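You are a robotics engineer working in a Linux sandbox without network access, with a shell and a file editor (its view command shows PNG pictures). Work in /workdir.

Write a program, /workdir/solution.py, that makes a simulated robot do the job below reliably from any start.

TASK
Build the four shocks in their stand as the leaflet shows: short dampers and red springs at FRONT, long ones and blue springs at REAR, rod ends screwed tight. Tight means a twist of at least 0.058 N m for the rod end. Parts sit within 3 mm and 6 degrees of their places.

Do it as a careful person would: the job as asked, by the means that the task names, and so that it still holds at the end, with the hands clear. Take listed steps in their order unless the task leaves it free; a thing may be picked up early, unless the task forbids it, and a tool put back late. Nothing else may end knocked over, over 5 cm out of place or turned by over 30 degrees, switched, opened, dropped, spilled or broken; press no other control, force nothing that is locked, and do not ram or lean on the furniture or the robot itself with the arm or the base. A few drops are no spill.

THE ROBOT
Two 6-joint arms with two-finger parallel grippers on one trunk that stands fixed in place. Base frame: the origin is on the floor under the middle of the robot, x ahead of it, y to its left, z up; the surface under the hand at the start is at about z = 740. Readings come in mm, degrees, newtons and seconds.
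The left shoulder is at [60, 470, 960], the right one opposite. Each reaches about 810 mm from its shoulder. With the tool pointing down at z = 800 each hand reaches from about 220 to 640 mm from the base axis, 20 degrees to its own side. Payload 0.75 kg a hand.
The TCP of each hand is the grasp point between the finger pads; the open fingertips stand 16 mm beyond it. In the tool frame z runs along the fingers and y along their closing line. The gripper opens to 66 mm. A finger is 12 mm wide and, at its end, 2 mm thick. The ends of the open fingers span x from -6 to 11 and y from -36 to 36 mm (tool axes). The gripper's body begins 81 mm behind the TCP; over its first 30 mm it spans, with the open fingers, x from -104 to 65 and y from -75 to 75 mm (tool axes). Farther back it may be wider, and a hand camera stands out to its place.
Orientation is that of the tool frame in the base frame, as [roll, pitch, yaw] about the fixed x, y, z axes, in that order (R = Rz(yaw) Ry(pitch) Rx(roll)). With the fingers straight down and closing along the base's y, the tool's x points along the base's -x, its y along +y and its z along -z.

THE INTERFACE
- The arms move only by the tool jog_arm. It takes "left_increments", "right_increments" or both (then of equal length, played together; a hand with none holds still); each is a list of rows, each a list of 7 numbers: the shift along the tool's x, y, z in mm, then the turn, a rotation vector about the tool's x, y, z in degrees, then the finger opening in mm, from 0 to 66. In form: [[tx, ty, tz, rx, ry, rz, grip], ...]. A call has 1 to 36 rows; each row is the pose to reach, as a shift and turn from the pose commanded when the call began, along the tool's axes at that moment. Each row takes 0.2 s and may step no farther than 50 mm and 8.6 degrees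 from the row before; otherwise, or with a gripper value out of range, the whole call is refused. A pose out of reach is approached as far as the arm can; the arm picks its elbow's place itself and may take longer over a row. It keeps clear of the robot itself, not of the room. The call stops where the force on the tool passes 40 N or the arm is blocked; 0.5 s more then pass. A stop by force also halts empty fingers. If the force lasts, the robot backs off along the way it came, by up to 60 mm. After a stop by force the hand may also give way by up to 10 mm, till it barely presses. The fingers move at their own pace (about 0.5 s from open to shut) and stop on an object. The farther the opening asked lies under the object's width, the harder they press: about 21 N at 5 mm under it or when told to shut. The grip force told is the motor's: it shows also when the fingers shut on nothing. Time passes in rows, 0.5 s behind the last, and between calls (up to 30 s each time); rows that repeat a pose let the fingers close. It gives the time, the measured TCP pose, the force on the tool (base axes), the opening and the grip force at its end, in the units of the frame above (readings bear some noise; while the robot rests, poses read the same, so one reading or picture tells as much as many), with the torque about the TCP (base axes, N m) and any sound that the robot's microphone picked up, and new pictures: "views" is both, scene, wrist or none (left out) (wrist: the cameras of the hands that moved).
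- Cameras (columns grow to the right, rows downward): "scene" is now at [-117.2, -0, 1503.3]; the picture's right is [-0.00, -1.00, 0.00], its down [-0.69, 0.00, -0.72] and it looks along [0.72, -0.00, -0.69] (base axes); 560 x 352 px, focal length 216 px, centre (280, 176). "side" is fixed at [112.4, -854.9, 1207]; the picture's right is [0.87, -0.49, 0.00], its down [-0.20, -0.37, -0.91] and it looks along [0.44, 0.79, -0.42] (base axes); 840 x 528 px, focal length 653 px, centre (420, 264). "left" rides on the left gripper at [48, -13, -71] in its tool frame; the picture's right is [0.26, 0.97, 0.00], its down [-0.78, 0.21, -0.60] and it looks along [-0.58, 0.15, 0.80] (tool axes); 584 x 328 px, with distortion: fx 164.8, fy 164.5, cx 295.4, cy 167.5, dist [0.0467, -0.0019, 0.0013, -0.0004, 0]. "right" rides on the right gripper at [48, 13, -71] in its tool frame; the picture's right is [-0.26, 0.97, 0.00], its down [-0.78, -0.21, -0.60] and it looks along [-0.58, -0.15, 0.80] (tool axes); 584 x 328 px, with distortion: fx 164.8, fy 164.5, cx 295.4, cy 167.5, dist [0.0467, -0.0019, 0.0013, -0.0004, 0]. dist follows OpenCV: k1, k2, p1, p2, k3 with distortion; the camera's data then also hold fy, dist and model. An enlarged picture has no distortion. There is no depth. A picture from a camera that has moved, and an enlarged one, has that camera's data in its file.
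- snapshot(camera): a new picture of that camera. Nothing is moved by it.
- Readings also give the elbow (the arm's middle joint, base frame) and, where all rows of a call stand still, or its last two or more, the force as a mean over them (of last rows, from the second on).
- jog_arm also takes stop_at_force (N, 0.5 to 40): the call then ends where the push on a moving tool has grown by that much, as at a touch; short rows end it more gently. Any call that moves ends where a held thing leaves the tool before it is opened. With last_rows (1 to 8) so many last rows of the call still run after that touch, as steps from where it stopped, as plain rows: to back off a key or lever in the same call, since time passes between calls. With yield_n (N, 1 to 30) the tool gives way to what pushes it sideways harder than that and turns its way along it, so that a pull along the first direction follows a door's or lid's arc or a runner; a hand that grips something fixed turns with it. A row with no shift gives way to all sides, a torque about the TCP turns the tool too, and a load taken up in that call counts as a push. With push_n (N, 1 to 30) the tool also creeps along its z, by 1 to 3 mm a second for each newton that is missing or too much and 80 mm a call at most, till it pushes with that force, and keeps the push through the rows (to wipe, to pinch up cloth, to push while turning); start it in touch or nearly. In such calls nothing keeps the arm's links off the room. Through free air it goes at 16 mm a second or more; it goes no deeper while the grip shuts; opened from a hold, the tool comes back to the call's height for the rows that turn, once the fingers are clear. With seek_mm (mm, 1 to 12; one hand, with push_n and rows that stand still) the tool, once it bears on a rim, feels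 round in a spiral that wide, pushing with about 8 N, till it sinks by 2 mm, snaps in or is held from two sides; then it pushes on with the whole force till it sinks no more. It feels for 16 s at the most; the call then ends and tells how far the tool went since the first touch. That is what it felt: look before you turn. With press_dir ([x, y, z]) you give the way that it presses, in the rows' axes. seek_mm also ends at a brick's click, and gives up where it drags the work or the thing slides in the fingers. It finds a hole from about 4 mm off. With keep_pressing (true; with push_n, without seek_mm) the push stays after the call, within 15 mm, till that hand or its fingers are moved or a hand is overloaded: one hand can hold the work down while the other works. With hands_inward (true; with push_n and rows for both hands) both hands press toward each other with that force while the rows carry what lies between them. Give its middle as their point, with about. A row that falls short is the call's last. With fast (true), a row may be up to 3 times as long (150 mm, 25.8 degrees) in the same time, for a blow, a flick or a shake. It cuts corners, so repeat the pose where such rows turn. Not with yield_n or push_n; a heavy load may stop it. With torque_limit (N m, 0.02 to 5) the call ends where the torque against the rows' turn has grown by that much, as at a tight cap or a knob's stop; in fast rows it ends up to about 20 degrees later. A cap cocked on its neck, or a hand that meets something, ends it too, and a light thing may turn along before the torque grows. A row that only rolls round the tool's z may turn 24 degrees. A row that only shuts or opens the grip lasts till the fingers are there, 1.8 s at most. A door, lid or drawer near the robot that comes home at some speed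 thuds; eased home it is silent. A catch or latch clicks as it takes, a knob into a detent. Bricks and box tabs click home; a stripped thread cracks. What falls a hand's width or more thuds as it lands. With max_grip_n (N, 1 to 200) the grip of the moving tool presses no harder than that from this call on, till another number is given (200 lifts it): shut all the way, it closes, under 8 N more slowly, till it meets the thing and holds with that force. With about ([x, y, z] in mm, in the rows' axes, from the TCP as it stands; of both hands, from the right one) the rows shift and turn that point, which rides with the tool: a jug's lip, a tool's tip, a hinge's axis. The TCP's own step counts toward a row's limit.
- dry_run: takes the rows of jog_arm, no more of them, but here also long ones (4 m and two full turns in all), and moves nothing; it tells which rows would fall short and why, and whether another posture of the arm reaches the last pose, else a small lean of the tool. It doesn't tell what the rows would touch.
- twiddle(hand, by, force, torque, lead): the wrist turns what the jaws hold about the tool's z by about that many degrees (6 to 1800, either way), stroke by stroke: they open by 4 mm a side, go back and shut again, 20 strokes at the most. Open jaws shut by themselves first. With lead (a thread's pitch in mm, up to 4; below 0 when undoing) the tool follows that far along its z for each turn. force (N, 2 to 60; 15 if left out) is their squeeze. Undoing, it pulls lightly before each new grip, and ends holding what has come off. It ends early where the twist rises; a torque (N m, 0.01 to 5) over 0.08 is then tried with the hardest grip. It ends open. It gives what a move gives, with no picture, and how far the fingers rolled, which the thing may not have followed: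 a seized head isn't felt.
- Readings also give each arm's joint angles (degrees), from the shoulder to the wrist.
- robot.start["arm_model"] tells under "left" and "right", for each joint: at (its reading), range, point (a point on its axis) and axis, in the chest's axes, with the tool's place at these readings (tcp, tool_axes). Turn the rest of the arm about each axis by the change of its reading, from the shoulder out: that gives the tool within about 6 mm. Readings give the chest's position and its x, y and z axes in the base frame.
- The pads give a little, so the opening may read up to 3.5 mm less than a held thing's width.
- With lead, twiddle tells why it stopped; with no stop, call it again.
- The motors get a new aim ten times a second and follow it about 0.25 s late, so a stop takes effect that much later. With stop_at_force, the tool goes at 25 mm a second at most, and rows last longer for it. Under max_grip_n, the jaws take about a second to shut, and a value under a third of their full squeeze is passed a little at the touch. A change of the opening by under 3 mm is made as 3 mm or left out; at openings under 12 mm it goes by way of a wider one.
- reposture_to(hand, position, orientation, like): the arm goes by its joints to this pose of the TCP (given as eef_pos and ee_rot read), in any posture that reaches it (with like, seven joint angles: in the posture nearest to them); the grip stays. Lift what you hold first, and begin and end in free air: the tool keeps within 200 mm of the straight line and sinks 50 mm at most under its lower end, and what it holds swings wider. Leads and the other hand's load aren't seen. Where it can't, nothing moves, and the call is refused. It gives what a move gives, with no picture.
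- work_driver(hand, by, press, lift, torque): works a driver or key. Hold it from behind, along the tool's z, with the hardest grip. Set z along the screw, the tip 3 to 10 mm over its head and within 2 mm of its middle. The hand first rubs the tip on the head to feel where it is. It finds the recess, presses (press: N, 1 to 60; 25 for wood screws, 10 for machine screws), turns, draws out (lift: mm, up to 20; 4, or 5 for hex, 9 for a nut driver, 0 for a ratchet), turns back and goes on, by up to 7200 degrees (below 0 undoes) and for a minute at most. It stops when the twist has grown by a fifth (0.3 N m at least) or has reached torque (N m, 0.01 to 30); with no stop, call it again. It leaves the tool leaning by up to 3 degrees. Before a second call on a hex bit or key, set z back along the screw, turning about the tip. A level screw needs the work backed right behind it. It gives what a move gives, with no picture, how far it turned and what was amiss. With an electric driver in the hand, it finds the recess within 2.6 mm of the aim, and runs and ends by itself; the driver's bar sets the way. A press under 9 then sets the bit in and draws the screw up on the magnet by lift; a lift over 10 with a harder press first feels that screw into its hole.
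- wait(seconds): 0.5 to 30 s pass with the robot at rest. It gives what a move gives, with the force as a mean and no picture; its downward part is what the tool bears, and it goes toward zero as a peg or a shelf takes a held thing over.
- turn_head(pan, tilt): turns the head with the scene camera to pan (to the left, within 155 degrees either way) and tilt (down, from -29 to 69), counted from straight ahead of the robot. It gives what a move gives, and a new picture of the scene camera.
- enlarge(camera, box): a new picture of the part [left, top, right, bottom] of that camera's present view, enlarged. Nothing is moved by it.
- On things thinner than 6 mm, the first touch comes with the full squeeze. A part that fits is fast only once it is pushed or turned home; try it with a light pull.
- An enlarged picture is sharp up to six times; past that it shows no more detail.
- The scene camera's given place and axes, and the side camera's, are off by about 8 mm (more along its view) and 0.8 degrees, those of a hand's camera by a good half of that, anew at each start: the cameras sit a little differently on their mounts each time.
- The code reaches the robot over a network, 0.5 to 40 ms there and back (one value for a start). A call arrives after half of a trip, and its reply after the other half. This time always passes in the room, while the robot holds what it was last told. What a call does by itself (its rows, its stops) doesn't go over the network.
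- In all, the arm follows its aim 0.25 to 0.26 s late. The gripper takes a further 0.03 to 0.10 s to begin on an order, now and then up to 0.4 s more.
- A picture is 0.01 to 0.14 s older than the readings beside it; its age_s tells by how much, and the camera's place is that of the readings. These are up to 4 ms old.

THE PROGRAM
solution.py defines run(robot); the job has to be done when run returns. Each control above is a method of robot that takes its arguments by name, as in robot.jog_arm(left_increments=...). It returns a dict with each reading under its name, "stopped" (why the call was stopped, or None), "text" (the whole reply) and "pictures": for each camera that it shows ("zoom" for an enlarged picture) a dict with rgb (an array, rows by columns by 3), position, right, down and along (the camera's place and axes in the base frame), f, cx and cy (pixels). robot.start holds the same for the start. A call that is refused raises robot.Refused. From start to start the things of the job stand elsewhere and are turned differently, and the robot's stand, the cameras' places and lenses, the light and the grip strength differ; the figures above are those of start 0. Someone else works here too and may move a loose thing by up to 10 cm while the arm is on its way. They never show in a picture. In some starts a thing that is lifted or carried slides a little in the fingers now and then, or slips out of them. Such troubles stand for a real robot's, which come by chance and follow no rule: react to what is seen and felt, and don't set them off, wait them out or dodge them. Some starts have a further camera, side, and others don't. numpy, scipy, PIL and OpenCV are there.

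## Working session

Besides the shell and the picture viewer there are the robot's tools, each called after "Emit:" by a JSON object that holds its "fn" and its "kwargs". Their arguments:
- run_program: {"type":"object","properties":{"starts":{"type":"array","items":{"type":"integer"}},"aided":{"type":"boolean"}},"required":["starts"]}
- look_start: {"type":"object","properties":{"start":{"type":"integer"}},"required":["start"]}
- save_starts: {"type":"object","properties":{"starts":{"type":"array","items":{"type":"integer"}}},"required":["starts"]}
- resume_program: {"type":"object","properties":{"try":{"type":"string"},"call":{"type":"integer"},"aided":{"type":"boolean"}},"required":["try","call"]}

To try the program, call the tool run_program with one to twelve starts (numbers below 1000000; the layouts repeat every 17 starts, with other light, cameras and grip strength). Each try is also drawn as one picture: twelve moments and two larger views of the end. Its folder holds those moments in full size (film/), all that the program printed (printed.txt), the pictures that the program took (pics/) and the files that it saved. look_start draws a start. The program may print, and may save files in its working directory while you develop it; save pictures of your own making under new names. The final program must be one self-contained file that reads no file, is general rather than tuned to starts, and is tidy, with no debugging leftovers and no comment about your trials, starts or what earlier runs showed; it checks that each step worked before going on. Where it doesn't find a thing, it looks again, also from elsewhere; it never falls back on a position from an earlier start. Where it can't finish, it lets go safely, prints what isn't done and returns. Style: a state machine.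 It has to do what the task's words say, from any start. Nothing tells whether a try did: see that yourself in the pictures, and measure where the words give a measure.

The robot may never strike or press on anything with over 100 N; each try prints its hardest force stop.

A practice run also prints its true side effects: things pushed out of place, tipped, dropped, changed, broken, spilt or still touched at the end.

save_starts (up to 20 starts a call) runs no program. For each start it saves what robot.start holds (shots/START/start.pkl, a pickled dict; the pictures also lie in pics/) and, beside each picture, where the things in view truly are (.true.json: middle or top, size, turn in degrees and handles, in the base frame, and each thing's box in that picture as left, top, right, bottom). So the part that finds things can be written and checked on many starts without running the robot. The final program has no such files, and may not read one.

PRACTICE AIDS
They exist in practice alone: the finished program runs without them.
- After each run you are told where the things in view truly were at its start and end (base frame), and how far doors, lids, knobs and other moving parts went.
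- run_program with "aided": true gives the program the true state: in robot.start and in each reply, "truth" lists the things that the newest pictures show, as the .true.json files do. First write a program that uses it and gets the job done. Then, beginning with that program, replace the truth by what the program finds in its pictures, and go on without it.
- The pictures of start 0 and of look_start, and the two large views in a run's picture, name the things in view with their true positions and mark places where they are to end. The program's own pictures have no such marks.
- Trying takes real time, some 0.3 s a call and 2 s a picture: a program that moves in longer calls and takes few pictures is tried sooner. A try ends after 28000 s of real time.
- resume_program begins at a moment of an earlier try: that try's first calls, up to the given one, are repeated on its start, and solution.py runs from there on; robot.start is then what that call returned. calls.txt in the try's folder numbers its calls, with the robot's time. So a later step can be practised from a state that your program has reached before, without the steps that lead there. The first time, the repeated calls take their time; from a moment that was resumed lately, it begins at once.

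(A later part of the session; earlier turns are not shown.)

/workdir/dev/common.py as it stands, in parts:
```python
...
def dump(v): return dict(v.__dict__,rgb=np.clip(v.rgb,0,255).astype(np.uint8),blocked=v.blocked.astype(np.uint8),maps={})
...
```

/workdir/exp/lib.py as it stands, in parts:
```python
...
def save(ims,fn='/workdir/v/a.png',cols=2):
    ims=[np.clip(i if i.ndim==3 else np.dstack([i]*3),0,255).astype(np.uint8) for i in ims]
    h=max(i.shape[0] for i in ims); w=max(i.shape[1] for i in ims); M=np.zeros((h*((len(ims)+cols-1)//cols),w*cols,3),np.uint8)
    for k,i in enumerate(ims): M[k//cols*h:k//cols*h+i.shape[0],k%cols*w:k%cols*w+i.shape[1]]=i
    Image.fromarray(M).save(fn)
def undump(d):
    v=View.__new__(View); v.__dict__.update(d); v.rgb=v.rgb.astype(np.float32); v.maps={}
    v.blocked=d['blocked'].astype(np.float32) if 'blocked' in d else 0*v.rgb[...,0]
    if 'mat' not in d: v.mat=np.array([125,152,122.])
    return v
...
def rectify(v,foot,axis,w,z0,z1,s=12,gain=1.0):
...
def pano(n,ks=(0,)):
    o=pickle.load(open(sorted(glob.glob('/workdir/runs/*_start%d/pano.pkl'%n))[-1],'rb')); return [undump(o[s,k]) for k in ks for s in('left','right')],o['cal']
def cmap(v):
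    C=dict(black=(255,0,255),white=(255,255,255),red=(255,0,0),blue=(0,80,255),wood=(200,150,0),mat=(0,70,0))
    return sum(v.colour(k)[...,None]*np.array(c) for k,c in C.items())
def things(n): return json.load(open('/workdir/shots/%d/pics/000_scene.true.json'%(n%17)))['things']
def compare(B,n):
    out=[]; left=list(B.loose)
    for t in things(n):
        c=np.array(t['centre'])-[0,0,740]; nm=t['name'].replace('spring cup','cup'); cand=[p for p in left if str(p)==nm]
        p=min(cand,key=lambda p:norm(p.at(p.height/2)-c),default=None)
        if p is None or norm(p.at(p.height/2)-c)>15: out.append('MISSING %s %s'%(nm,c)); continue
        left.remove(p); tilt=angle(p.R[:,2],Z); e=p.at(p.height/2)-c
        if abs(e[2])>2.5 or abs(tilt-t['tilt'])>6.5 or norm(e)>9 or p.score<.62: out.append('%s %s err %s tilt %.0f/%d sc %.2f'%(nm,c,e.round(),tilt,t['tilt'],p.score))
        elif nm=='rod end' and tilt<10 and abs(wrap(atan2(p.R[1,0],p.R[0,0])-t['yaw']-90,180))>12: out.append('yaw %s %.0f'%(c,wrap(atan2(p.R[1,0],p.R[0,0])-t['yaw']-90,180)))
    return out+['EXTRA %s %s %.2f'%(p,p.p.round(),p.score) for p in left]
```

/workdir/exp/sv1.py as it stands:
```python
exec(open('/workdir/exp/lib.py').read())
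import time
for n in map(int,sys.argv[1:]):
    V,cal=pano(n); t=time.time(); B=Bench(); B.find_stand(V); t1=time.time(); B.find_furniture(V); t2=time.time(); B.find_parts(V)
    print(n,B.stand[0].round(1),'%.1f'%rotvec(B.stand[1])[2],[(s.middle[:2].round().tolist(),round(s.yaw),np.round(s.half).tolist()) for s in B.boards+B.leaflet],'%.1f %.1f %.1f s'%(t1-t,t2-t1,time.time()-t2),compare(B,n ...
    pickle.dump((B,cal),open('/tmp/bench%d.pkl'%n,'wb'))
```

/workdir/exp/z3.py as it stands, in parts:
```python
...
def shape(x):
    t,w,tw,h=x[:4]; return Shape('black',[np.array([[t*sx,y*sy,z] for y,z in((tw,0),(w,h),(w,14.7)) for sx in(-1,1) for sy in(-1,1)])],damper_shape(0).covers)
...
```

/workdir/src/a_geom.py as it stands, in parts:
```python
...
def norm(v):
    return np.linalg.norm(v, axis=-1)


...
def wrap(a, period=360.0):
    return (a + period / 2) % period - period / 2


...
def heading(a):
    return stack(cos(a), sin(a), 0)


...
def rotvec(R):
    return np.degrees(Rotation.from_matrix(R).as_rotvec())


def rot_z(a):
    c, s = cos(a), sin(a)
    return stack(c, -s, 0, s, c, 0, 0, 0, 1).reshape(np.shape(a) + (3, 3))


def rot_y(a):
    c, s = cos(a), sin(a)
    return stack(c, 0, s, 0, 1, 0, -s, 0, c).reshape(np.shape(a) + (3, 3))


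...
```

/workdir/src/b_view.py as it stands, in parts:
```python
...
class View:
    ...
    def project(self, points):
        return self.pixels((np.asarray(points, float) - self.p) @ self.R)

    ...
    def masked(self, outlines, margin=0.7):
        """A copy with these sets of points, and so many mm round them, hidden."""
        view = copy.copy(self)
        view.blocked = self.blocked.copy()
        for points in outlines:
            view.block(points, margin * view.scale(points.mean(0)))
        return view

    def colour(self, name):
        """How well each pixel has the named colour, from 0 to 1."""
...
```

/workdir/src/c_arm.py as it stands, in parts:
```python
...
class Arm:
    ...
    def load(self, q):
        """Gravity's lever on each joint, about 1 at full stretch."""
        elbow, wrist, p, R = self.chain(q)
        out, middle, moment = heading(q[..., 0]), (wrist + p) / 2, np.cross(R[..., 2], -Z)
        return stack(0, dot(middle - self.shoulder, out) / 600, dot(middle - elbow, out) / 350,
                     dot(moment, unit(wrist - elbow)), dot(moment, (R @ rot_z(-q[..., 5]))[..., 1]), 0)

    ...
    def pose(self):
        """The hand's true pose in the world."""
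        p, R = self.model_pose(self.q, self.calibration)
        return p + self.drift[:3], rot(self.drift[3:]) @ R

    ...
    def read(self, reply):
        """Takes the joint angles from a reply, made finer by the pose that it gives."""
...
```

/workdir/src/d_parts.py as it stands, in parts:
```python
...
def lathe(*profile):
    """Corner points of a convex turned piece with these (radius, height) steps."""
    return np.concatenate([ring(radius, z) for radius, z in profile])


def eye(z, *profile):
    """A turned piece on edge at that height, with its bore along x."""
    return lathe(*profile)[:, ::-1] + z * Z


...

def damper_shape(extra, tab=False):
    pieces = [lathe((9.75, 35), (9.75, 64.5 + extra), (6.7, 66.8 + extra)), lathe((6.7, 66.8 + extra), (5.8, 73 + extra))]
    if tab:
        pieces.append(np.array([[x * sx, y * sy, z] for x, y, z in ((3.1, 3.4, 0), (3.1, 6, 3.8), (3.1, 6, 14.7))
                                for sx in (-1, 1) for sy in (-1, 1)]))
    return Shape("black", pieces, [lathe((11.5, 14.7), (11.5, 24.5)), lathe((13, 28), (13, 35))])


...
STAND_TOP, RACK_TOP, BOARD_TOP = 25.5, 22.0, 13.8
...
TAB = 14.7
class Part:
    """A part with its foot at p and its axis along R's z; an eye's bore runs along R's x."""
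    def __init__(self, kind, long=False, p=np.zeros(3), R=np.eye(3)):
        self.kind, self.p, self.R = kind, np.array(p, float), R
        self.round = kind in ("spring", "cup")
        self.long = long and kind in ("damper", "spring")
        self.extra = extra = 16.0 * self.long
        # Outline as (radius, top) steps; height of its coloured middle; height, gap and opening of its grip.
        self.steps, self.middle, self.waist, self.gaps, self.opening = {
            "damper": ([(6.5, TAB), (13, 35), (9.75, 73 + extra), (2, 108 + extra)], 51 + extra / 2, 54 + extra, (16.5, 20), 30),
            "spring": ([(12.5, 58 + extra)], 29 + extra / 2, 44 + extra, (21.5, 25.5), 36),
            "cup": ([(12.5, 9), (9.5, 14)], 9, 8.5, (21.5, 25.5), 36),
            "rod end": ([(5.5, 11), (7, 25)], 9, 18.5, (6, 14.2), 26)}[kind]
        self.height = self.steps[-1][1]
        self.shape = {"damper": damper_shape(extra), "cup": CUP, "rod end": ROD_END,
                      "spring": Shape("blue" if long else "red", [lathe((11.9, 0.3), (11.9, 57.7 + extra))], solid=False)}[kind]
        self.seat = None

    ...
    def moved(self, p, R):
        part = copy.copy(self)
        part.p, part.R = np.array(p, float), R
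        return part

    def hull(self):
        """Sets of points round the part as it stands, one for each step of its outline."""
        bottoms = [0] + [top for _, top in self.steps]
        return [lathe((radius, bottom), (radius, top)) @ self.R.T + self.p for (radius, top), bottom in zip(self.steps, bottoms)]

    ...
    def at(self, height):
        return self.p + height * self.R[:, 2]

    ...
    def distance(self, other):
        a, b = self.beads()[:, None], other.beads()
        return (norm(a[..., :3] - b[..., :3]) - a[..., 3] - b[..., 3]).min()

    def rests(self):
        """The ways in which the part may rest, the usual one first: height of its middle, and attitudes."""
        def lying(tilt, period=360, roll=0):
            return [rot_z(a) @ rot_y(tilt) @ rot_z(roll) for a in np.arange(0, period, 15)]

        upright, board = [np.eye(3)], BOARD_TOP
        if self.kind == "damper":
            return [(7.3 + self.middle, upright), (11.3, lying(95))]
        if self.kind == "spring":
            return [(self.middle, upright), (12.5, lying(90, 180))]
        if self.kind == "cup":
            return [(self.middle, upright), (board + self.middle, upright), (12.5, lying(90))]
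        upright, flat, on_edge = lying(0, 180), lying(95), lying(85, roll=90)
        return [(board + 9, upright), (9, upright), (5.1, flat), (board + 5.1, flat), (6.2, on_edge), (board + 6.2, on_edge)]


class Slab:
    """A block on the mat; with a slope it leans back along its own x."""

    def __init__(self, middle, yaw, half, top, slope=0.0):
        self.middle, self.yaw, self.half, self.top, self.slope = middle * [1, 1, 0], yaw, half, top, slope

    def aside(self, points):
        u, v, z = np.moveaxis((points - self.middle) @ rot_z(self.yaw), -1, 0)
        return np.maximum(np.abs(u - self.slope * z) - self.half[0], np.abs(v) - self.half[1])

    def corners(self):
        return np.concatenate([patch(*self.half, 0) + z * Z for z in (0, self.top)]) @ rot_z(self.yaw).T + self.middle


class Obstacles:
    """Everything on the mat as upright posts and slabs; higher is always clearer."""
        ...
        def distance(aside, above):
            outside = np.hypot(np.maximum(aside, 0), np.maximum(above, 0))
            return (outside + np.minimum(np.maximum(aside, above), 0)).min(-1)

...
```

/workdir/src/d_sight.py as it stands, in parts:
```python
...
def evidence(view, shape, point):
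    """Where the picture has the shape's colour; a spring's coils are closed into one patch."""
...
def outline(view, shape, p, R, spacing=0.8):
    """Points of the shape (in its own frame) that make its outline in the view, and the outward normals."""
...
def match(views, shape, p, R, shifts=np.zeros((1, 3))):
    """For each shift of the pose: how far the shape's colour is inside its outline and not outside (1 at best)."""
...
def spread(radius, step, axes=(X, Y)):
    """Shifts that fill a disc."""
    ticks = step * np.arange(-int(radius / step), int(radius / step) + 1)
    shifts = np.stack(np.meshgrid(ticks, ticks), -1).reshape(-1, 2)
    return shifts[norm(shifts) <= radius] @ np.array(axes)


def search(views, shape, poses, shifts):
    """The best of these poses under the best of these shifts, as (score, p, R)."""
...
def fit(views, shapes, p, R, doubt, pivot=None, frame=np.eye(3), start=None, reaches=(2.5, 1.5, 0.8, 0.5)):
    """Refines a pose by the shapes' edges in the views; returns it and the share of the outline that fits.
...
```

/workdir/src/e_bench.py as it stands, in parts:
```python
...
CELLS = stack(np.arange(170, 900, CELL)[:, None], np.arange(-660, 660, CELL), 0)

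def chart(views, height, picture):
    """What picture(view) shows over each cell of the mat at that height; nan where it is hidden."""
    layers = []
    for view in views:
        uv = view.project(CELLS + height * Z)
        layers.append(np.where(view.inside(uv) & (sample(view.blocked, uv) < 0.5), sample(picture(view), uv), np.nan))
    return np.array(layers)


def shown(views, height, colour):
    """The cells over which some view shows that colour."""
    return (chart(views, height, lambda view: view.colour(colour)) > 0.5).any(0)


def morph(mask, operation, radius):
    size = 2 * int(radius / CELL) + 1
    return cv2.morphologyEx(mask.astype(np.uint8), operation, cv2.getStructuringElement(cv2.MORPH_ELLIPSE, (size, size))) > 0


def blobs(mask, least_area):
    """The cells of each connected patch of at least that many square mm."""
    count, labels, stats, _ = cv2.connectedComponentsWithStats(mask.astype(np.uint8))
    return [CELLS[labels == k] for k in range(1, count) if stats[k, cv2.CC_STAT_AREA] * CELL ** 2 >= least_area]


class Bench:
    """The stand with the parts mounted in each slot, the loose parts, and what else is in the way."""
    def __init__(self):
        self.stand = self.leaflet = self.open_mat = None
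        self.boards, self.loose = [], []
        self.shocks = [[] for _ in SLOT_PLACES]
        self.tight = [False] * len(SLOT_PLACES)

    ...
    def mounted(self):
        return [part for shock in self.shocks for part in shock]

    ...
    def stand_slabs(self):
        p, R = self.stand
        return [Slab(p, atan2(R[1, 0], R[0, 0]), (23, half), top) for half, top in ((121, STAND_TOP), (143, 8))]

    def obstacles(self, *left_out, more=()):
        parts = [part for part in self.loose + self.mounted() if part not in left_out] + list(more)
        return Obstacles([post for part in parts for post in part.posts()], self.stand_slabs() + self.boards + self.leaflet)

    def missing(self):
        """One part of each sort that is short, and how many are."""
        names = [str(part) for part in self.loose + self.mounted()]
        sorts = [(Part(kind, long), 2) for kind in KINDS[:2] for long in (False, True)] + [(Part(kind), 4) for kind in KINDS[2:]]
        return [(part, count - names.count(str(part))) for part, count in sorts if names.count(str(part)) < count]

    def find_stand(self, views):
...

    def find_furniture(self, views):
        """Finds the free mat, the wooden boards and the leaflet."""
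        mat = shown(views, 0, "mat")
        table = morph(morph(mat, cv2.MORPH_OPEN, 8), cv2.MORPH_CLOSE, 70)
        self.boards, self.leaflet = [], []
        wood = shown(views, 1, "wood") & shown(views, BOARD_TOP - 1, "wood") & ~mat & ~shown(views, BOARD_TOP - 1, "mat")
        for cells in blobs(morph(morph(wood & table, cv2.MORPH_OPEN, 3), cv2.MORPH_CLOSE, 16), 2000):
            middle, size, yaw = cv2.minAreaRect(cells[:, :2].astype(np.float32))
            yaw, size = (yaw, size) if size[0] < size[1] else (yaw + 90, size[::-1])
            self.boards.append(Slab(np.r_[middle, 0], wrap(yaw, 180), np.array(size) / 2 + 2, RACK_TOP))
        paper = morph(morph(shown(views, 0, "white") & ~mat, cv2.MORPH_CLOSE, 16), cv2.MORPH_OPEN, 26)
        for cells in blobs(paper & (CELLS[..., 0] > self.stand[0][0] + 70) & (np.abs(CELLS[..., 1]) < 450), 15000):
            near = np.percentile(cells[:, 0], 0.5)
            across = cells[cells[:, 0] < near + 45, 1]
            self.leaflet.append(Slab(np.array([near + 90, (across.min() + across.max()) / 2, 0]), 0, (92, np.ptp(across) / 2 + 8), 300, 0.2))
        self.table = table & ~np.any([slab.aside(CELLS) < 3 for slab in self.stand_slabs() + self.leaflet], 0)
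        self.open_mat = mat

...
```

View /workdir/start0/pics/000_side.png

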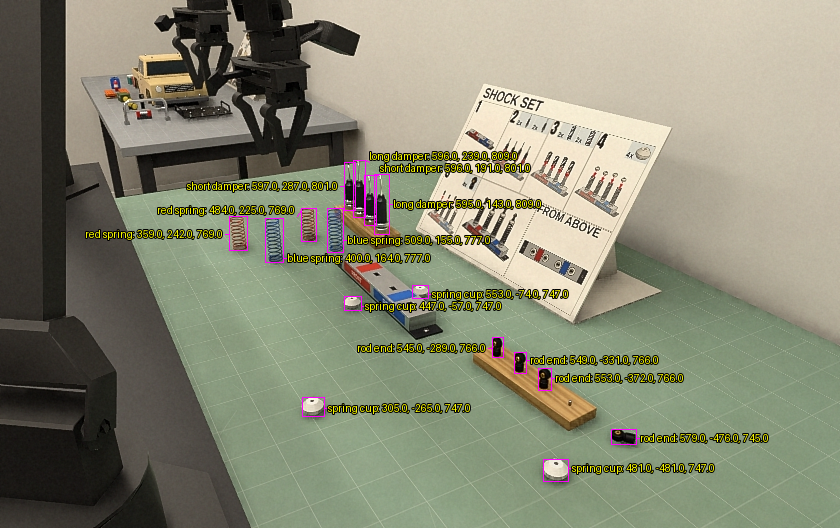

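```bash
cd /workdir && python3 exp/sv1.py 0 1 2 3 4 5 6 7 8; python3 - <<'E'
exec(open('/workdir/exp/lib.py').read())
for n in range(17):
    T=things(n)
    print(n,' '.join('%s(%d,%d,%d%s)'%({'short damper':'d','long damper':'D','red spring':'s','blue spring':'S','spring cup':'c','rod end':'e'}.get(t['name'],t['name']),t['centre'][0],t['centre'][1],t['centre'][2]-740,'L' if t['tilt']>20 else '') for t in sorted(T,key=lambda t:t['name'])))
E
```

```text
0 [505.3 -49.8  25.9] 0.0 [([552.0, -352.0], 5, [24.0, 86.0]), ([601.0, 216.0], 0, [33.0, 98.0]), ([778.0, -45.0], 0, [92.0, 243.0])] 0.3 0.1 2.3 s ['yaw [ 545. -289.   26.] 58']
1 [505.3  50.3  25.8] -0.0 [([528.0, -205.0], 5, [24.0, 86.0]), ([602.0, 319.0], -2, [33.0, 101.0]), ([770.0, 79.0], 0, [92.0, 234.0])] 0.2 0.1 2.6 s ['long damper [598. 341.  69.] err [-0. -0.  0.] tilt 0/0 sc 0.55', 'MISSING long damper [594. 245.  69.]', 'yaw [ 522. -143.   26.] 79', 'yaw [ 526. -185.   26.] 55', 'rod end [ 512. -223.   19.] err [-1.  0.  1.] tilt 85/96 sc 0.75', 'EXTRA long damper [ 393. -649.   16.] 0.54']
2 [505.4  50.3  25.7] 0.0 [([581.0, 233.0], 7, [34.0, 99.0]), ([626.0, -216.0], -4, [24.0, 87.0]), ([751.0, 190.0], 0, [92.0, 178.0])] 0.2 0.1 3.0 s ['long damper [573. 255.  69.] err [1. 1. 0.] tilt 0/0 sc 0.59', 'long damper [585. 160.  69.] err [-5. -6.  0.] tilt 0/0 sc 0.51', 'yaw [ 624. -237.   26.] 17', 'rod end [ 619. -311.    7.] err [ 1.  0. -1.] tilt 85/85 sc 0.58']
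3 [555.2   0.3  25.8] -0.0 [([598.0, -234.0], 22, [25.0, 86.0]), ([610.0, 272.0], -1, [34.0, 100.0]), ([790.0, 102.0], 0, [92.0, 238.0])] 0.2 0.1 2.4 s ['red spring [645. 128.  29.] err [0. 0. 1.] tilt 0/0 sc 0.60', 'long damper [604. 200.  69.] err [0. 0. 0.] tilt 0/0 sc 0.60', 'yaw [ 573. -176.   26.] 52']
4 [505.2  50.3  25.8] 0.0 [([499.0, -223.0], 30, [24.0, 86.0]), ([566.0, 331.0], -8, [33.0, 101.0]), ([752.0, 68.0], 0, [92.0, 238.0])] 0.2 0.1 2.8 s ['MISSING long damper [564. 353.  69.]', 'long damper [551. 258.  69.] err [-7.  0.  0.] tilt 0/0 sc 0.58', 'EXTRA long damper [677. 375.  16.] 0.52']
5 [505.3 100.3  25.8] 0.0 [([586.0, 383.0], 8, [34.0, 101.0]), ([591.0, -196.0], 4, [24.0, 86.0]), ([758.0, -78.0], 0, [92.0, 150.0])] 0.2 0.1 2.4 s ['long damper [578. 405.  69.] err [-4. -8.  0.] tilt 0/0 sc 0.59', 'long damper [591. 310.  69.] err [-5. -7.  0.] tilt 0/0 sc 0.71', 'yaw [ 586. -134.   26.] 80', 'yaw [ 589. -176.   26.] 15', 'yaw [ 592. -218.   26.] 13']
6 [505.3   0.2  25.8] 0.0 [([591.0, 315.0], 0, [33.0, 100.0]), ([706.0, -231.0], -38, [25.0, 86.0]), ([705.0, 269.0], 0, [92.0, 54.0])] 0.2 0.1 2.2 s ['long damper [586. 338.  69.] err [-6. -8.  0.] tilt 0/0 sc 0.67', 'long damper [586. 242.  69.] err [-5. -7.  0.] tilt 0/0 sc 0.54', 'MISSING rod end [ 712. -203.   19.]', 'MISSING rod end [ 692. -248.   26.]', 'EXTRA rod end [ 711. -264.   -0.] 0.87', 'EXTRA rod end [ 732. -206.    6.] 0.69']
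7 [505.5  50.1  25.6] -0.0 [([555.0, -238.0], -27, [24.0, 86.0]), ([600.0, 264.0], 8, [34.0, 99.0]), ([800.0, -14.0], 0, [92.0, 207.0])] 0.2 0.1 3.3 s ['red spring [522. 267.  29.] err [1. 1. 1.] tilt 0/0 sc 0.57', 'long damper [591. 287.  69.] err [-1.  0.  0.] tilt 0/0 sc 0.52', 'long damper [605. 192.  69.] err [-0.  1.  0.] tilt 0/0 sc 0.51', 'rod end [ 542. -266.   19.] err [-1.  1.  1.] tilt 85/95 sc 0.64']
8 [505.3  50.2  25.8] 0.0 [([530.0, -184.0], -38, [25.0, 86.0]), ([584.0, 308.0], -12, [33.0, 101.0]), ([782.0, 5.0], 0, [92.0, 226.0])] 0.2 0.1 2.2 s ['MISSING long damper [584. 330.  69.]', 'yaw [ 542. -167.   26.] -19', 'yaw [ 516. -200.   26.] -16', 'EXTRA long damper [563. 328.   7.] 0.56']
0 S(400,164,37) S(509,155,37) D(596,239,69) D(595,143,69) s(484,225,29) s(359,242,29) e(545,-289,26) e(549,-331,26) e(553,-372,26) e(579,-476,5L) d(596,191,61) d(597,287,61) c(481,-481,7) c(553,-74,7) c(305,-265,7) c(447,-57,7)
1 S(344,189,37) S(425,287,37) D(598,341,69) D(594,245,69) s(441,344,29) s(374,322,29) e(522,-143,26) e(526,-185,26) e(512,-223,19L) e(516,-313,5L) d(596,293,61) d(600,389,61) c(392,-359,7) c(597,-228,7) c(602,122,7) c(417,-38,7)
2 S(450,200,37) S(351,360,37) D(573,255,69) D(585,160,69) s(384,177,29) s(529,420,29) e(632,-136,19L) e(627,-195,26) e(624,-237,26) e(619,-311,7L) d(579,208,61) d(567,303,61) c(573,73,7) c(566,-348,7) c(317,-309,7) c(449,-130,7)
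3 S(425,101,37) S(468,249,37) D(605,296,69) D(604,200,69) s(645,128,29) s(503,310,29) e(573,-176,26) e(597,-200,19L) e(631,-299,19L) e(625,-433,5L) d(605,248,61) d(606,344,61) c(712,-239,7) c(496,50,7) c(389,-129,7) c(518,-366,7)
4 S(376,173,37) S(437,304,37) D(564,353,69) D(551,258,69) s(455,241,29) s(446,366,29) e(577,-62,5L) e(576,-85,5L) e(509,-242,26) e(530,-278,26) d(558,305,61) d(571,400,61) c(752,-324,7) c(408,-44,7) c(561,25,7) c(582,-346,7)
5 S(391,185,37) S(471,393,37) D(578,405,69) D(591,310,69) s(439,236,29) s(377,372,29) e(586,-134,26) e(589,-176,26) e(592,-218,26) e(595,-260,26) d(585,357,61) d(572,452,61) c(498,-60,7) c(476,-146,7) c(326,25,7) c(409,54,7)
6 S(566,143,37) S(556,187,37) D(586,338,69) D(586,242,69) s(507,216,29) s(505,410,29) e(575,-165,5L) e(712,-203,19L) e(692,-248,26) e(574,-355,5L) d(586,290,61) d(585,386,61) c(445,44,7) c(571,-100,7) c(502,-365,7) c(561,-222,7)
7 S(387,135,37) S(357,257,37) D(591,287,69) D(605,192,69) s(522,267,29) s(409,357,29) e(642,-85,7L) e(578,-235,19L) e(542,-266,19L) e(526,-295,26) d(598,239,61) d(584,334,61) c(329,-97,7) c(610,57,7) c(596,-66,7) c(444,-13,7)
8 S(385,242,37) S(454,240,37) D(584,330,69) D(566,236,69) s(498,290,29) s(438,369,29) e(567,-134,26) e(542,-167,26) e(516,-200,26) e(608,-350,5L) d(575,283,61) d(594,377,61) c(291,-203,7) c(536,-354,7) c(476,-359,7) c(575,25,7)
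9 S(598,118,37) S(443,345,37) D(584,355,69) D(570,260,69) s(596,176,29) s(474,404,29) e(576,-97,5L) e(643,-217,26) e(629,-257,26) e(604,-301,19L) d(577,307,61) d(591,402,61) c(611,-16,7) c(406,73,7) c(353,-209,7) c(499,-317,7)
10 S(426,213,37) S(546,392,37) D(588,265,69) D(601,170,69) s(412,276,29) s(416,445,29) e(458,-152,26) e(460,-203,19L) e(474,-235,26) e(580,-326,5L) d(594,217,61) d(581,312,61) c(394,-22,7) c(308,-237,7) c(303,37,7) c(739,-298,7)
11 S(362,68,37) S(432,200,37) D(628,275,69) D(599,183,69) s(397,123,29) s(456,287,29) e(561,-217,5L) e(459,-273,26) e(467,-314,26) e(475,-355,26) d(614,229,61) d(642,321,61) c(607,-5,7) c(552,-263,7) c(581,-151,7) c(355,-157,7)
12 S(348,76,37) S(514,329,37) D(566,195,69) D(569,100,69) s(466,200,29) s(567,418,29) e(586,-163,5L) e(593,-242,26) e(575,-294,19L) e(562,-367,5L) d(568,147,61) d(564,243,61) c(369,-395,7) c(399,3,7) c(498,-188,7) c(417,-321,7)
13 S(400,124,37) S(380,322,37) D(610,217,69) D(626,123,69) s(460,184,29) s(503,386,29) e(527,-253,26) e(521,-295,26) e(472,-347,7L) e(510,-378,26) d(618,170,61) d(602,265,61) c(595,-106,7) c(613,-50,7) c(371,-222,7) c(645,-302,7)
14 S(528,207,37) S(349,176,37) D(609,271,69) D(603,175,69) s(405,235,29) s(541,408,29) e(535,-191,26) e(536,-237,19L) e(512,-272,26) e(591,-396,5L) d(606,223,61) d(611,319,61) c(441,-3,7) c(368,30,7) c(614,-119,7) c(405,-244,7)
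15 S(348,80,37) S(409,158,37) D(579,267,69) D(558,173,69) s(445,241,29) s(480,347,29) e(570,-168,5L) e(588,-321,26) e(587,-363,26) e(586,-405,26) d(569,220,61) d(589,314,61) c(574,-54,7) c(435,-255,7) c(481,-306,7) c(363,-373,7)
16 S(377,136,37) S(417,189,37) D(572,277,69) D(553,183,69) s(383,235,29) s(500,396,29) e(588,-82,5L) e(570,-293,26) e(578,-334,26) e(602,-371,19L) d(563,230,61) d(582,324,61) c(459,-351,7) c(535,-193,7) c(406,7,7) c(710,-220,7)
```

```bash
cd /workdir && python3 - <<'E'
exec(open('/workdir/exp/lib.py').read())
ims=[]
for n in (4,5):
    V,cal=pano(n)
    T=[t for t in things(n) if 'damper' in t['name']]
    for v in V:
        pts=np.array([np.array(t['centre'])-[0,0,740] for t in T]); uv=v.project(pts); c=uv.mean(0).astype(int)
        I=v.rgb.copy()
        for t in T:
            L='long' in t['name']; P=Part('damper',L,np.r_[t['centre'][:2],7.3]); pp,_=outline(v,P.shape,P.p,P.R)
            print(n,t['name'],'%.2f'%match([v],P.shape,P.p,P.R,spread(4,1.)).max(),end='; ')
        print()
        sl=(slice(max(c[1]-130,0),c[1]+130),slice(max(c[0]-170,0),c[0]+170))
        ims+=[cv2.resize(I[sl][::-1,::-1],None,fx=1.2,fy=1.2),cv2.resize(cmap(v)[sl][::-1,::-1],None,fx=1.2,fy=1.2)]
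save(ims,cols=4)
E
```

```text
4 short damper 0.91; 4 short damper 0.96; 4 long damper 0.87; 4 long damper 0.89; 
4 short damper 0.98; 4 short damper 0.95; 4 long damper 0.59; 4 long damper 0.63; 
5 short damper 0.95; 5 short damper 0.89; 5 long damper 0.69; 5 long damper 0.73; 
5 short damper 0.98; 5 short damper 0.96; 5 long damper 0.61; 5 long damper 0.66; 
```

View /workdir/v/a.png

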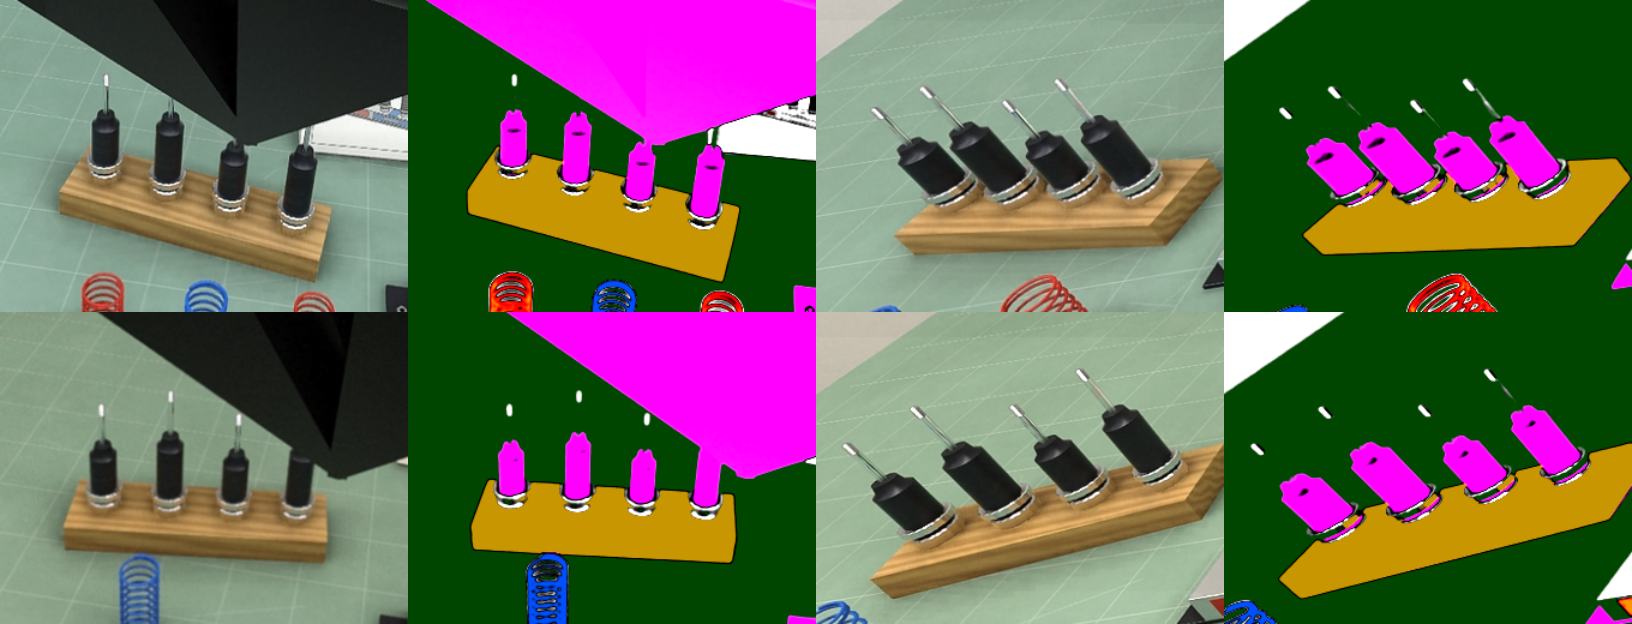

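```bash
cd /workdir && python3 - <<'E'
exec(open('/workdir/exp/lib.py').read())
ims=[]
for n in (5,):
    V,cal=pano(n,(0,1,2))
    B=pickle.load(open('/tmp/bench%d.pkl'%n,'rb'))[0]
    sh=[p for p in B.loose if str(p)=='short damper']; sh.sort(key=lambda p:p.p[1]); mid=(sh[0].p+sh[1].p)/2
    for v in (V[0],V[4],V[1]):
        for p in (sh[0].p,mid):
            ims.append(rectify(v,p,Z,20,10,130,s=6))
    print([ (t['name'],t['size'],t['centre']) for t in things(n) if 'damper' in t['name']])
save(ims,cols=6)
E
```

```text
[('short damper', [26.0, 26.0, 108.0], [585.0, 357.0, 801.0]), ('short damper', [26.0, 26.0, 108.0], [572.0, 452.0, 801.0]), ('long damper', [26.0, 26.0, 124.0], [578.0, 405.0, 809.0]), ('long damper', [26.0, 26.0, 124.0], [591.0, 310.0, 809.0])]
```

View /workdir/v/a.png

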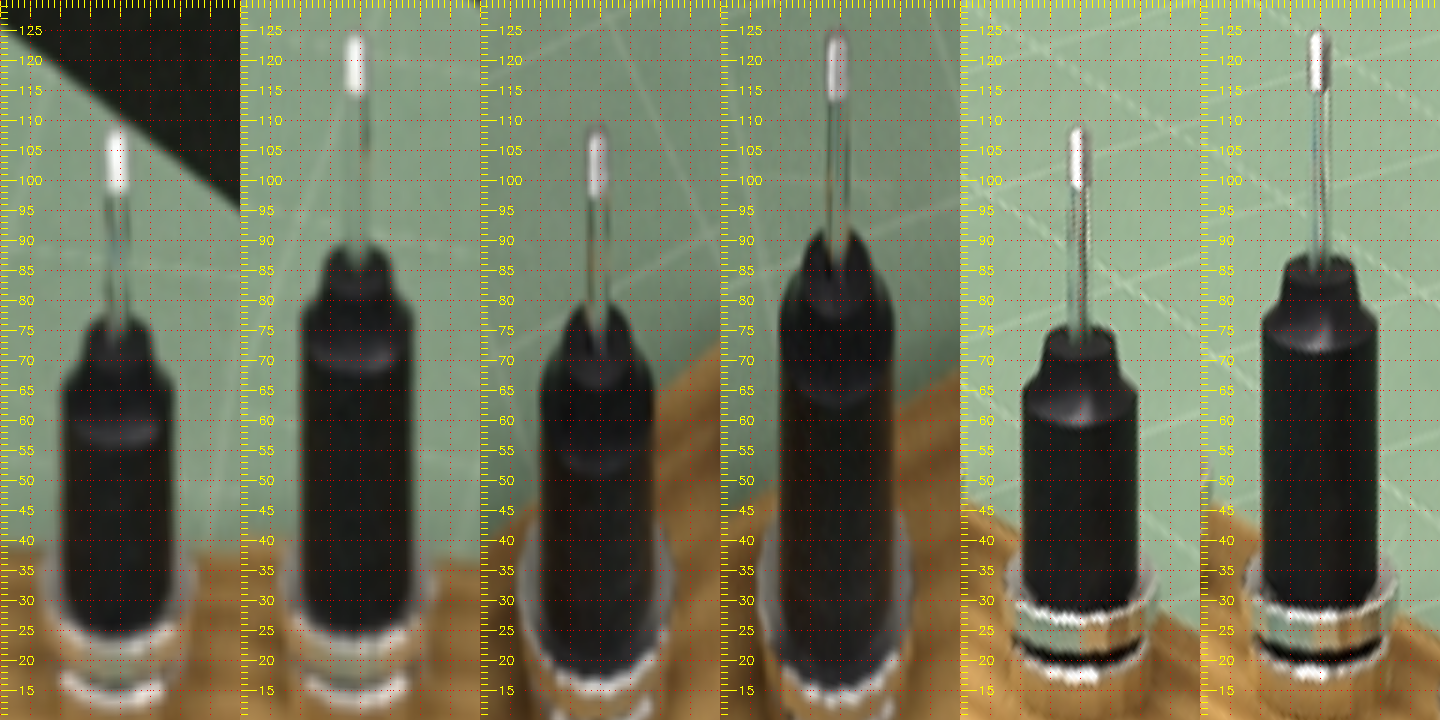

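```bash
cd /workdir && python3 - <<'E'
import re
s=open('src/d_parts.py').read()
s=s.replace('''    pieces = [lathe((9.75, 35), (9.75, 64.5 + extra), (6.7, 66.8 + extra)), lathe((6.7, 66.8 + extra), (5.8, 73 + extra))]''','''    pieces = [lathe((9.75, 35), (9.75, neck - 8.5), (6.7, neck - 6.2)), lathe((6.7, neck - 6.2), (5.8, neck))]''')
s=s.replace("def damper_shape(extra, tab=False):","def damper_shape(neck, tab=False):")
s=s.replace('''        self.extra = extra = 16.0 * self.long
''','''        self.extra = extra = 16.0 * self.long
        self.neck = neck = 73.0 + 12 * self.long
''')
s=s.replace("(9.75, 73 + extra), (2, 108 + extra)], 51 + extra / 2, 54 + extra,","(9.75, neck), (2, 108 + extra)], 14 + neck / 2, neck - 19,")
s=s.replace("damper_shape(extra)","damper_shape(neck)")
open('src/d_parts.py','w').write(s)
E
python3 - <<'E'
exec(open('/workdir/exp/lib.py').read())
ims=[]
for n in (2,5,6,8):
    V,cal=pano(n,(0,))
    o=pickle.load(open(sorted(glob.glob('/workdir/runs/*_start%d/pano.pkl'%n))[-1],'rb'))
    for W in (V,V+[undump(o[s,k,'w']) for k in (1,2) for s in('left','right')]):
        I=np.zeros(CELLS.shape); mat=shown(W,0,'mat'); I[shown(W,0,'white')]=255; I[shown(W,0,'wood')]=(200,150,0); I[mat]=(0,120,0)
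        I[np.abs(CELLS[...,0]%100)<1]=(255,0,0); I[np.abs(CELLS[...,1]%100)<1]=(255,0,0)
        ims.append(I[::-1,::-1])
save(ims,cols=2)
E
```

```text
(no output)
```

View /workdir/v/a.png

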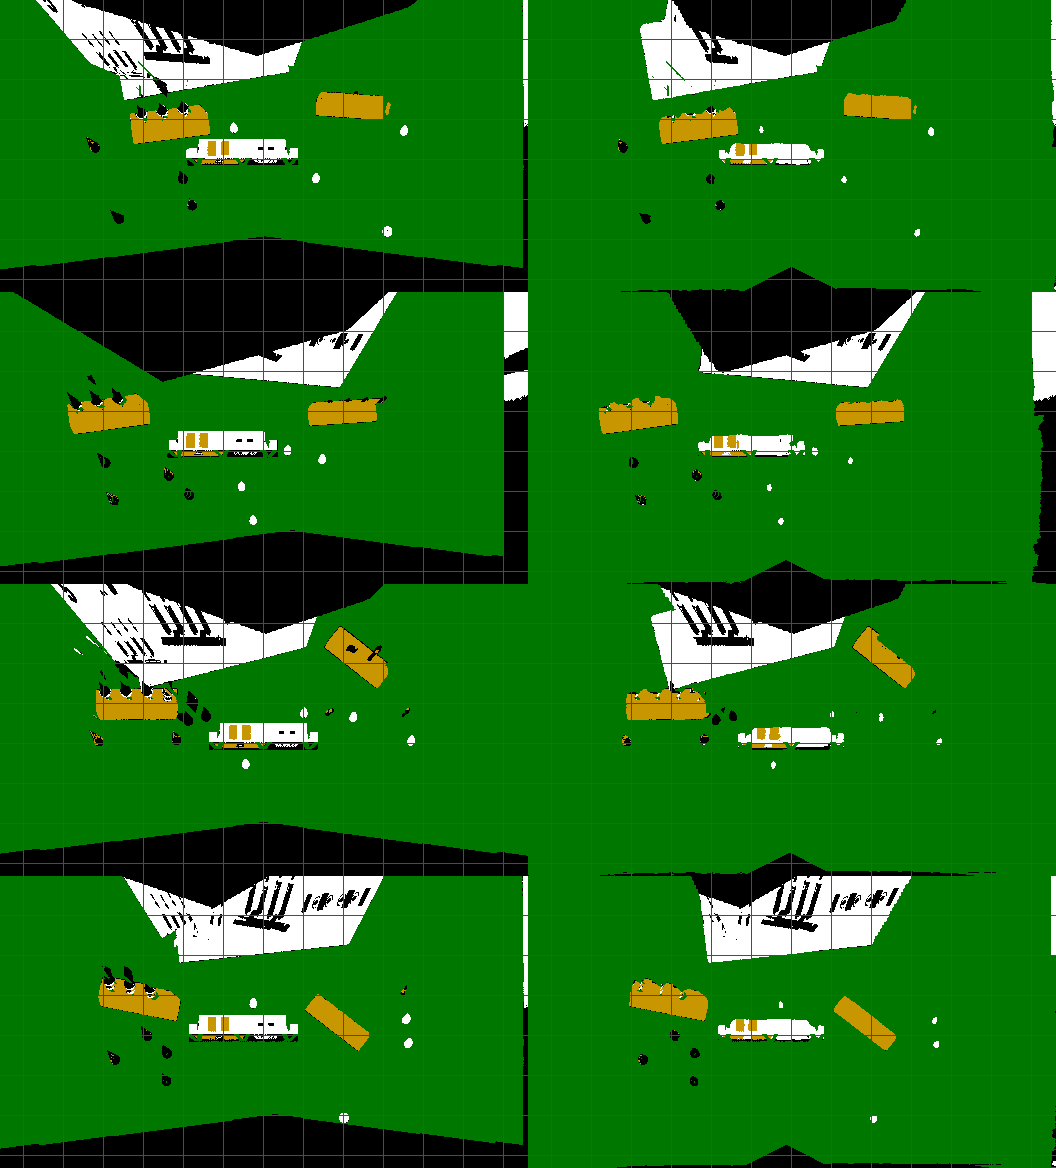

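```bash
cd /workdir && python3 - <<'E'
s=open('src/d_parts.py').read()
a=s.index("    def rests(self):"); b=s.index("class Slab:")
s=s[:a]+'''    def rests(self):
        """The ways in which the part may rest, the usual one first: its middle's height over the floor, and attitudes."""
        def turned(tilt, period=360, roll=0):
            return rot_z(np.arange(0, period, 15.0)) @ rot_y(tilt) @ rot_z(roll)

        upright = np.eye(3)[None]
        return {"damper": [(self.middle - TAB, upright), (11.3, turned(95))],
                "spring": [(self.middle, upright), (12.5, turned(90))],
                "cup": [(self.middle, upright), (12.5, turned(90))],
                "rod end": [(self.middle, turned(0, 180)), (5.1, turned(95)), (6.2, turned(85, roll=90))]}[self.kind]

    def resting(self, point, R, height=None):
        """The part with that attitude and with its middle, or that height of its axis, at the point."""
        return self.moved(point - (self.middle if height is None else height) * R[:, 2], R)

    def floor(self):
        return float(np.clip(np.concatenate(self.hull())[:, 2].min(), 0, STAND_TOP))


'''+s[b:]
s=s.replace('''    def corners(self):''','''    def pegs(self):
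        along = heading(self.yaw + 90)
        return [[*(self.middle + y * along)[:2], 2.5, self.top + 7] for y in (-63, -21, 21, 63) if self.top == BOARD_TOP]

    def corners(self):''')
open('src/d_parts.py','w').write(s)

s=open('src/e_bench.py').read()
s=s.replace('''def chart(views, height, picture):
    """What picture(view) shows over each cell of the mat at that height; nan where it is hidden."""
    layers = []
    for view in views:
        uv = view.project(CELLS + height * Z)''','''def chart(views, points, picture):
    """What picture(view) shows at these points in each view; nan where they are hidden."""
    layers = []
    for view in views:
        uv = view.project(points)''')
s=s.replace("chart(views, height, lambda view: view.colour(colour))","chart(views, CELLS + height * Z, lambda view: view.colour(colour))")
s=s.replace('''def blobs(mask, least_area):''','''def blobs(mask, least_area, cells=CELLS):''').replace("return [CELLS[labels == k]","return [cells[labels == k]")
s=s.replace('''        self.stand = self.leaflet = self.open_mat = None
        self.boards, self.loose = [], []''','''        self.stand = self.table = None
        self.boards, self.leaflet, self.loose = {}, [], []''')
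s=s.replace('''        return Obstacles([post for part in parts for post in part.posts()], self.stand_slabs() + self.boards + self.leaflet)''','''        boards = list(self.boards.values())
        posts = [post for part in parts for post in part.posts()] + [peg for board in boards for peg in board.pegs()]
        return Obstacles(posts, self.stand_slabs() + boards + self.leaflet)''')
a=s.index("    def find_furniture")
s=s[:a]+'''    def find_table(self, views):
        """Finds the leaflet, by the straight foot of the patch in which no view shows mat, and the mat's extent."""
        mat = shown(views, 0, "mat")
        behind = (CELLS[..., 0] > self.stand[0][0] + 40) & (np.abs(CELLS[..., 1]) < 520)
        self.leaflet = []
        for cells in sorted(blobs(morph(~mat & behind, cv2.MORPH_OPEN, 45), 20000), key=len)[-1:]:
            yaws = np.arange(-30.0, 31.0)
            depth = cells @ heading(yaws).T
            depth -= depth.min(0)
            best = (depth < 6).sum(0).argmax()
            u, v, _ = (cells[depth[:, best] < 40] @ rot_z(yaws[best])).T
            middle = rot_z(yaws[best]) @ [u.min() + 90, (v.min() + v.max()) / 2, 0]
            self.leaflet = [Slab(middle, yaws[best], (92, np.ptp(v) / 2 + 4), 300, 0.3)]
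        table = morph(morph(morph(mat, cv2.MORPH_OPEN, 8), cv2.MORPH_CLOSE, 70), cv2.MORPH_ERODE, 15)
        self.table = table & ~np.any([slab.aside(CELLS) < 3 for slab in self.stand_slabs() + self.leaflet], 0)

    def find_boards(self, views):
        """Finds the dampers' rack and the rod ends' peg board."""
        wood = shown(views, 1, "wood") & shown(views, BOARD_TOP - 1, "wood") & self.table
        wood &= ~shown(views, 0, "mat") & ~shown(views, BOARD_TOP - 1, "mat")
        for cells in blobs(morph(morph(wood, cv2.MORPH_OPEN, 3), cv2.MORPH_CLOSE, 16), 4000):
            middle, size, yaw = cv2.minAreaRect(cells[:, :2].astype(np.float32))
            yaw, size = (yaw, size) if size[0] < size[1] else (yaw + 90, size[::-1])
            top = RACK_TOP if size[0] + size[1] > 235 else BOARD_TOP
            if size[1] > 155:
                self.boards[top] = Slab(np.r_[middle, 0], wrap(yaw, 180), np.array(size) / 2 + 1, top)

    def floor(self, points):
        """The height of the mat or board under these points."""
        return np.max([0 * points[..., 0]] + [top * (board.aside(points) < 0) for top, board in self.boards.items()], 0)

    def gone(self, views):
        """The parts through whose place a view shows the bare mat or a board."""
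        def bare(view, part):
            ground = np.maximum(view.colour("mat"), view.colour("wood"))
            points = part.at(part.middle) + spread(2.1, 1.0, view.R.T[:2])
            seen = [chart([view], points, lambda _: picture) for picture in (ground, evidence(view, part.shape, part.p))]
            return seen[0].mean() > 0.75 and seen[1].mean() < 0.2

        return [part for part in self.loose + self.mounted() if any(bare(view, part) for view in views)]

    def forget(self, parts):
        self.loose = [part for part in self.loose if part not in parts]
        for index, shock in enumerate(self.shocks):
            while any(part in parts for part in shock):
                shock.pop()
                self.tight[index] = False

    def proposals(self, views, sort):
        """Resting poses in which a part of that sort would explain a patch of its colour, each with its score."""
        blurred = {id(view): cv2.blur(view.colour(sort.shape.colour), (5, 5)) for view in views}
        floor = self.floor(CELLS)
        for order, (height, attitudes) in enumerate(sort.rests()):
            points = CELLS + (floor + height)[..., None] * Z
            layers = chart(views, points, lambda view: blurred[id(view)])
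            agreed = ((layers > 0.3).sum(0) > (layers <= 0.3).sum(0)) & self.table
            if sort.kind == "damper" and order == 0:
                agreed &= floor == RACK_TOP
            for cells in blobs(morph(agreed, cv2.MORPH_CLOSE, 3), 12 if sort.height < 30 else 150, points):
                middle = cells.mean(0)
                poses = [(middle - sort.middle * R[:, 2], R) for R in attitudes]
                score, p, R = search(views, sort.shape, poses[::2], cells[::len(cells) // 150 + 1] - middle)
                if score > 0.3:
                    poses = [(p + sort.middle * (R - other)[:, 2], other) for other in attitudes if norm(rotvec(other @ R.T)) < 20]
                    score, p, R = search(views, sort.shape, poses, spread(2.6, 1.2))
                    yield score - 0.03 * (order > 0), sort.moved(p, R)

    def refine(self, views, part, reach=2.0):
        """Fits a resting part to the views, a rod end in each way that it may rest; returns the share that fits."""
        middle, poses = part.at(part.middle), [part]
        if part.kind == "rod end":
            ground = np.r_[middle[:2], self.floor(middle)]
            rests = part.rests()[:1] if part.upright() else part.rests()[1:]
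            poses = [part.resting(ground + height * Z, R) for height, attitudes in rests
                     for R in (attitudes[::3] if part.upright() else [max(attitudes, key=lambda R: R[:, 2] @ part.R[:, 2])])]
        turn = 0.1 if part.upright() and part.kind != "rod end" else 25
        fits = [fit(views, [part.shape], pose.p, pose.R, [reach, reach, 0.5, 0.7, 0.7, turn], pose.at(part.middle)) for pose in poses]
        part.p, part.R, share = max(fits, key=lambda item: item[2])
        return share

    def find_parts(self, views):
        """Adds the loose parts that these views show and that are not yet accounted for."""
        outlines = [slab.corners() for slab in self.stand_slabs()]
        views = [view.masked(outlines + [piece for part in self.loose + self.mounted() for piece in part.hull()], 1.5) for view in views]
        for least in (0.68, 0.5):
            found = [item for sort, _ in self.missing() for item in self.proposals(views, sort)]
            for score, part in sorted(found, key=lambda item: -item[0] - 0.1 * (item[1].kind == "damper")):
                wanted = any(str(sort) == str(part) for sort, _ in self.missing())
                if not wanted or score < least or any(part.distance(other) < -6 for other in self.loose):
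                    continue
                if match(views, part.shape, part.p, part.R)[0] > least - 0.08:
                    self.refine(views, part)
                    if part.kind == "damper" and part.upright():
                        part.R = rot_z(self.boards[RACK_TOP].yaw)
                    self.loose.append(part)
                    views = [view.masked(part.hull(), 0.5) for view in views]
'''
open('src/e_bench.py','w').write(s)
s=open('exp/lib.py').read()
s=s.replace(" or p.score<.62","").replace(" sc %.2f'%(nm,c,e.round(),tilt,t['tilt'],p.score)","'%(nm,c,e.round(),tilt,t['tilt'])").replace("'EXTRA %s %s %.2f'%(p,p.p.round(),p.score)","'EXTRA %s %s'%(p,p.p.round())")
s+='''def wides(n):
    o=pickle.load(open(sorted(glob.glob('/workdir/runs/*_start%d/pano.pkl'%n))[-1],'rb')); return [undump(o[s,k,'w']) for k in (0,1,2) for s in('left','right')]
'''
open('exp/lib.py','w').write(s)
E
cat > exp/sv1.py <<'E'
exec(open('/workdir/exp/lib.py').read())
import time
for n in map(int,sys.argv[1:]):
    V,cal=pano(n); W=wides(n); t=time.time(); B=Bench(); B.find_stand(V); B.find_table(V+W); B.find_boards(V); t2=time.time(); B.find_parts(V)
    print(n,[(s.middle[:2].round().tolist(),round(s.yaw),np.round(s.half).tolist(),s.top) for s in list(B.boards.values())+B.leaflet],'%.1f %.1f s'%(t2-t,time.time()-t2),compare(B,n),[str(p) for p in B.gone(V)],[str(p) for p in B.gone(W[:2])])
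    pickle.dump((B,cal),open('/tmp/bench%d.pkl'%n,'wb'))
E
python3 exp/sv1.py 0 1 2 3 4 5 6 7 8
```

```text
0 [([552.0, -352.0], 5, [23.0, 85.0], 13.8), ([601.0, 216.0], 0, [32.0, 97.0], 22.0), ([779.0, -34.0], 3, [92.0, 223.0], 300)] 0.6 3.1 s [] ['rod end'] ['rod end', 'rod end', 'rod end']
1 [([528.0, -205.0], 5, [23.0, 85.0], 13.8), ([602.0, 319.0], -2, [32.0, 100.0], 22.0), ([768.0, 44.0], 0, [92.0, 193.0], 300)] 0.5 2.7 s [] [] ['rod end', 'rod end', 'rod end']
2 [([581.0, 233.0], 7, [33.0, 98.0], 22.0), ([626.0, -216.0], -4, [23.0, 86.0], 13.8), ([781.0, 100.0], 10, [92.0, 181.0], 300)] 0.5 2.8 s ['rod end [ 632. -136.   19.] err [-2. -0.  1.] tilt 85/98', 'yaw [ 627. -195.   26.] 14', 'yaw [ 624. -237.   26.] 20', 'MISSING rod end [ 619. -311.    7.]', 'EXTRA rod end [867. 516.   5.]'] [] ['rod end', 'rod end', 'rod end']
3 [([598.0, -234.0], 22, [24.0, 85.0], 13.8), ([610.0, 272.0], -1, [33.0, 99.0], 22.0), ([795.0, 102.0], -5, [92.0, 209.0], 300)] 0.5 2.5 s [] [] ['rod end']
4 [([499.0, -223.0], 30, [23.0, 85.0], 13.8), ([566.0, 331.0], -8, [32.0, 100.0], 22.0), ([760.0, 45.0], 4, [92.0, 223.0], 300)] 0.5 2.4 s ['MISSING rod end [576. -85.   5.]', 'EXTRA rod end [869. 389.   5.]'] [] ['rod end', 'rod end']
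5 [([586.0, 383.0], 8, [33.0, 100.0], 22.0), ([591.0, -196.0], 4, [23.0, 85.0], 13.8), ([767.0, 3.0], -5, [92.0, 222.0], 300)] 0.5 2.8 s [] [] ['rod end', 'rod end']
6 [([591.0, 315.0], 0, [32.0, 98.0], 22.0), ([706.0, -231.0], -38, [24.0, 85.0], 13.8), ([776.0, 110.0], 14, [92.0, 226.0], 300)] 0.5 2.7 s ['MISSING rod end [ 712. -203.   19.]', 'yaw [ 692. -248.   26.] -60', 'EXTRA rod end [889. 378.   5.]'] [] []
7 [([555.0, -238.0], -27, [23.0, 85.0], 13.8), ([600.0, 264.0], 8, [33.0, 98.0], 22.0), ([816.0, 17.0], -9, [92.0, 209.0], 300)] 0.5 3.7 s [] [] ['rod end', 'rod end', 'rod end']
8 [([530.0, -184.0], -38, [24.0, 85.0], 13.8), ([584.0, 308.0], -12, [32.0, 100.0], 22.0), ([793.0, 1.0], 6, [92.0, 220.0], 300)] 0.5 2.4 s [] [] ['rod end', 'rod end', 'rod end']
```

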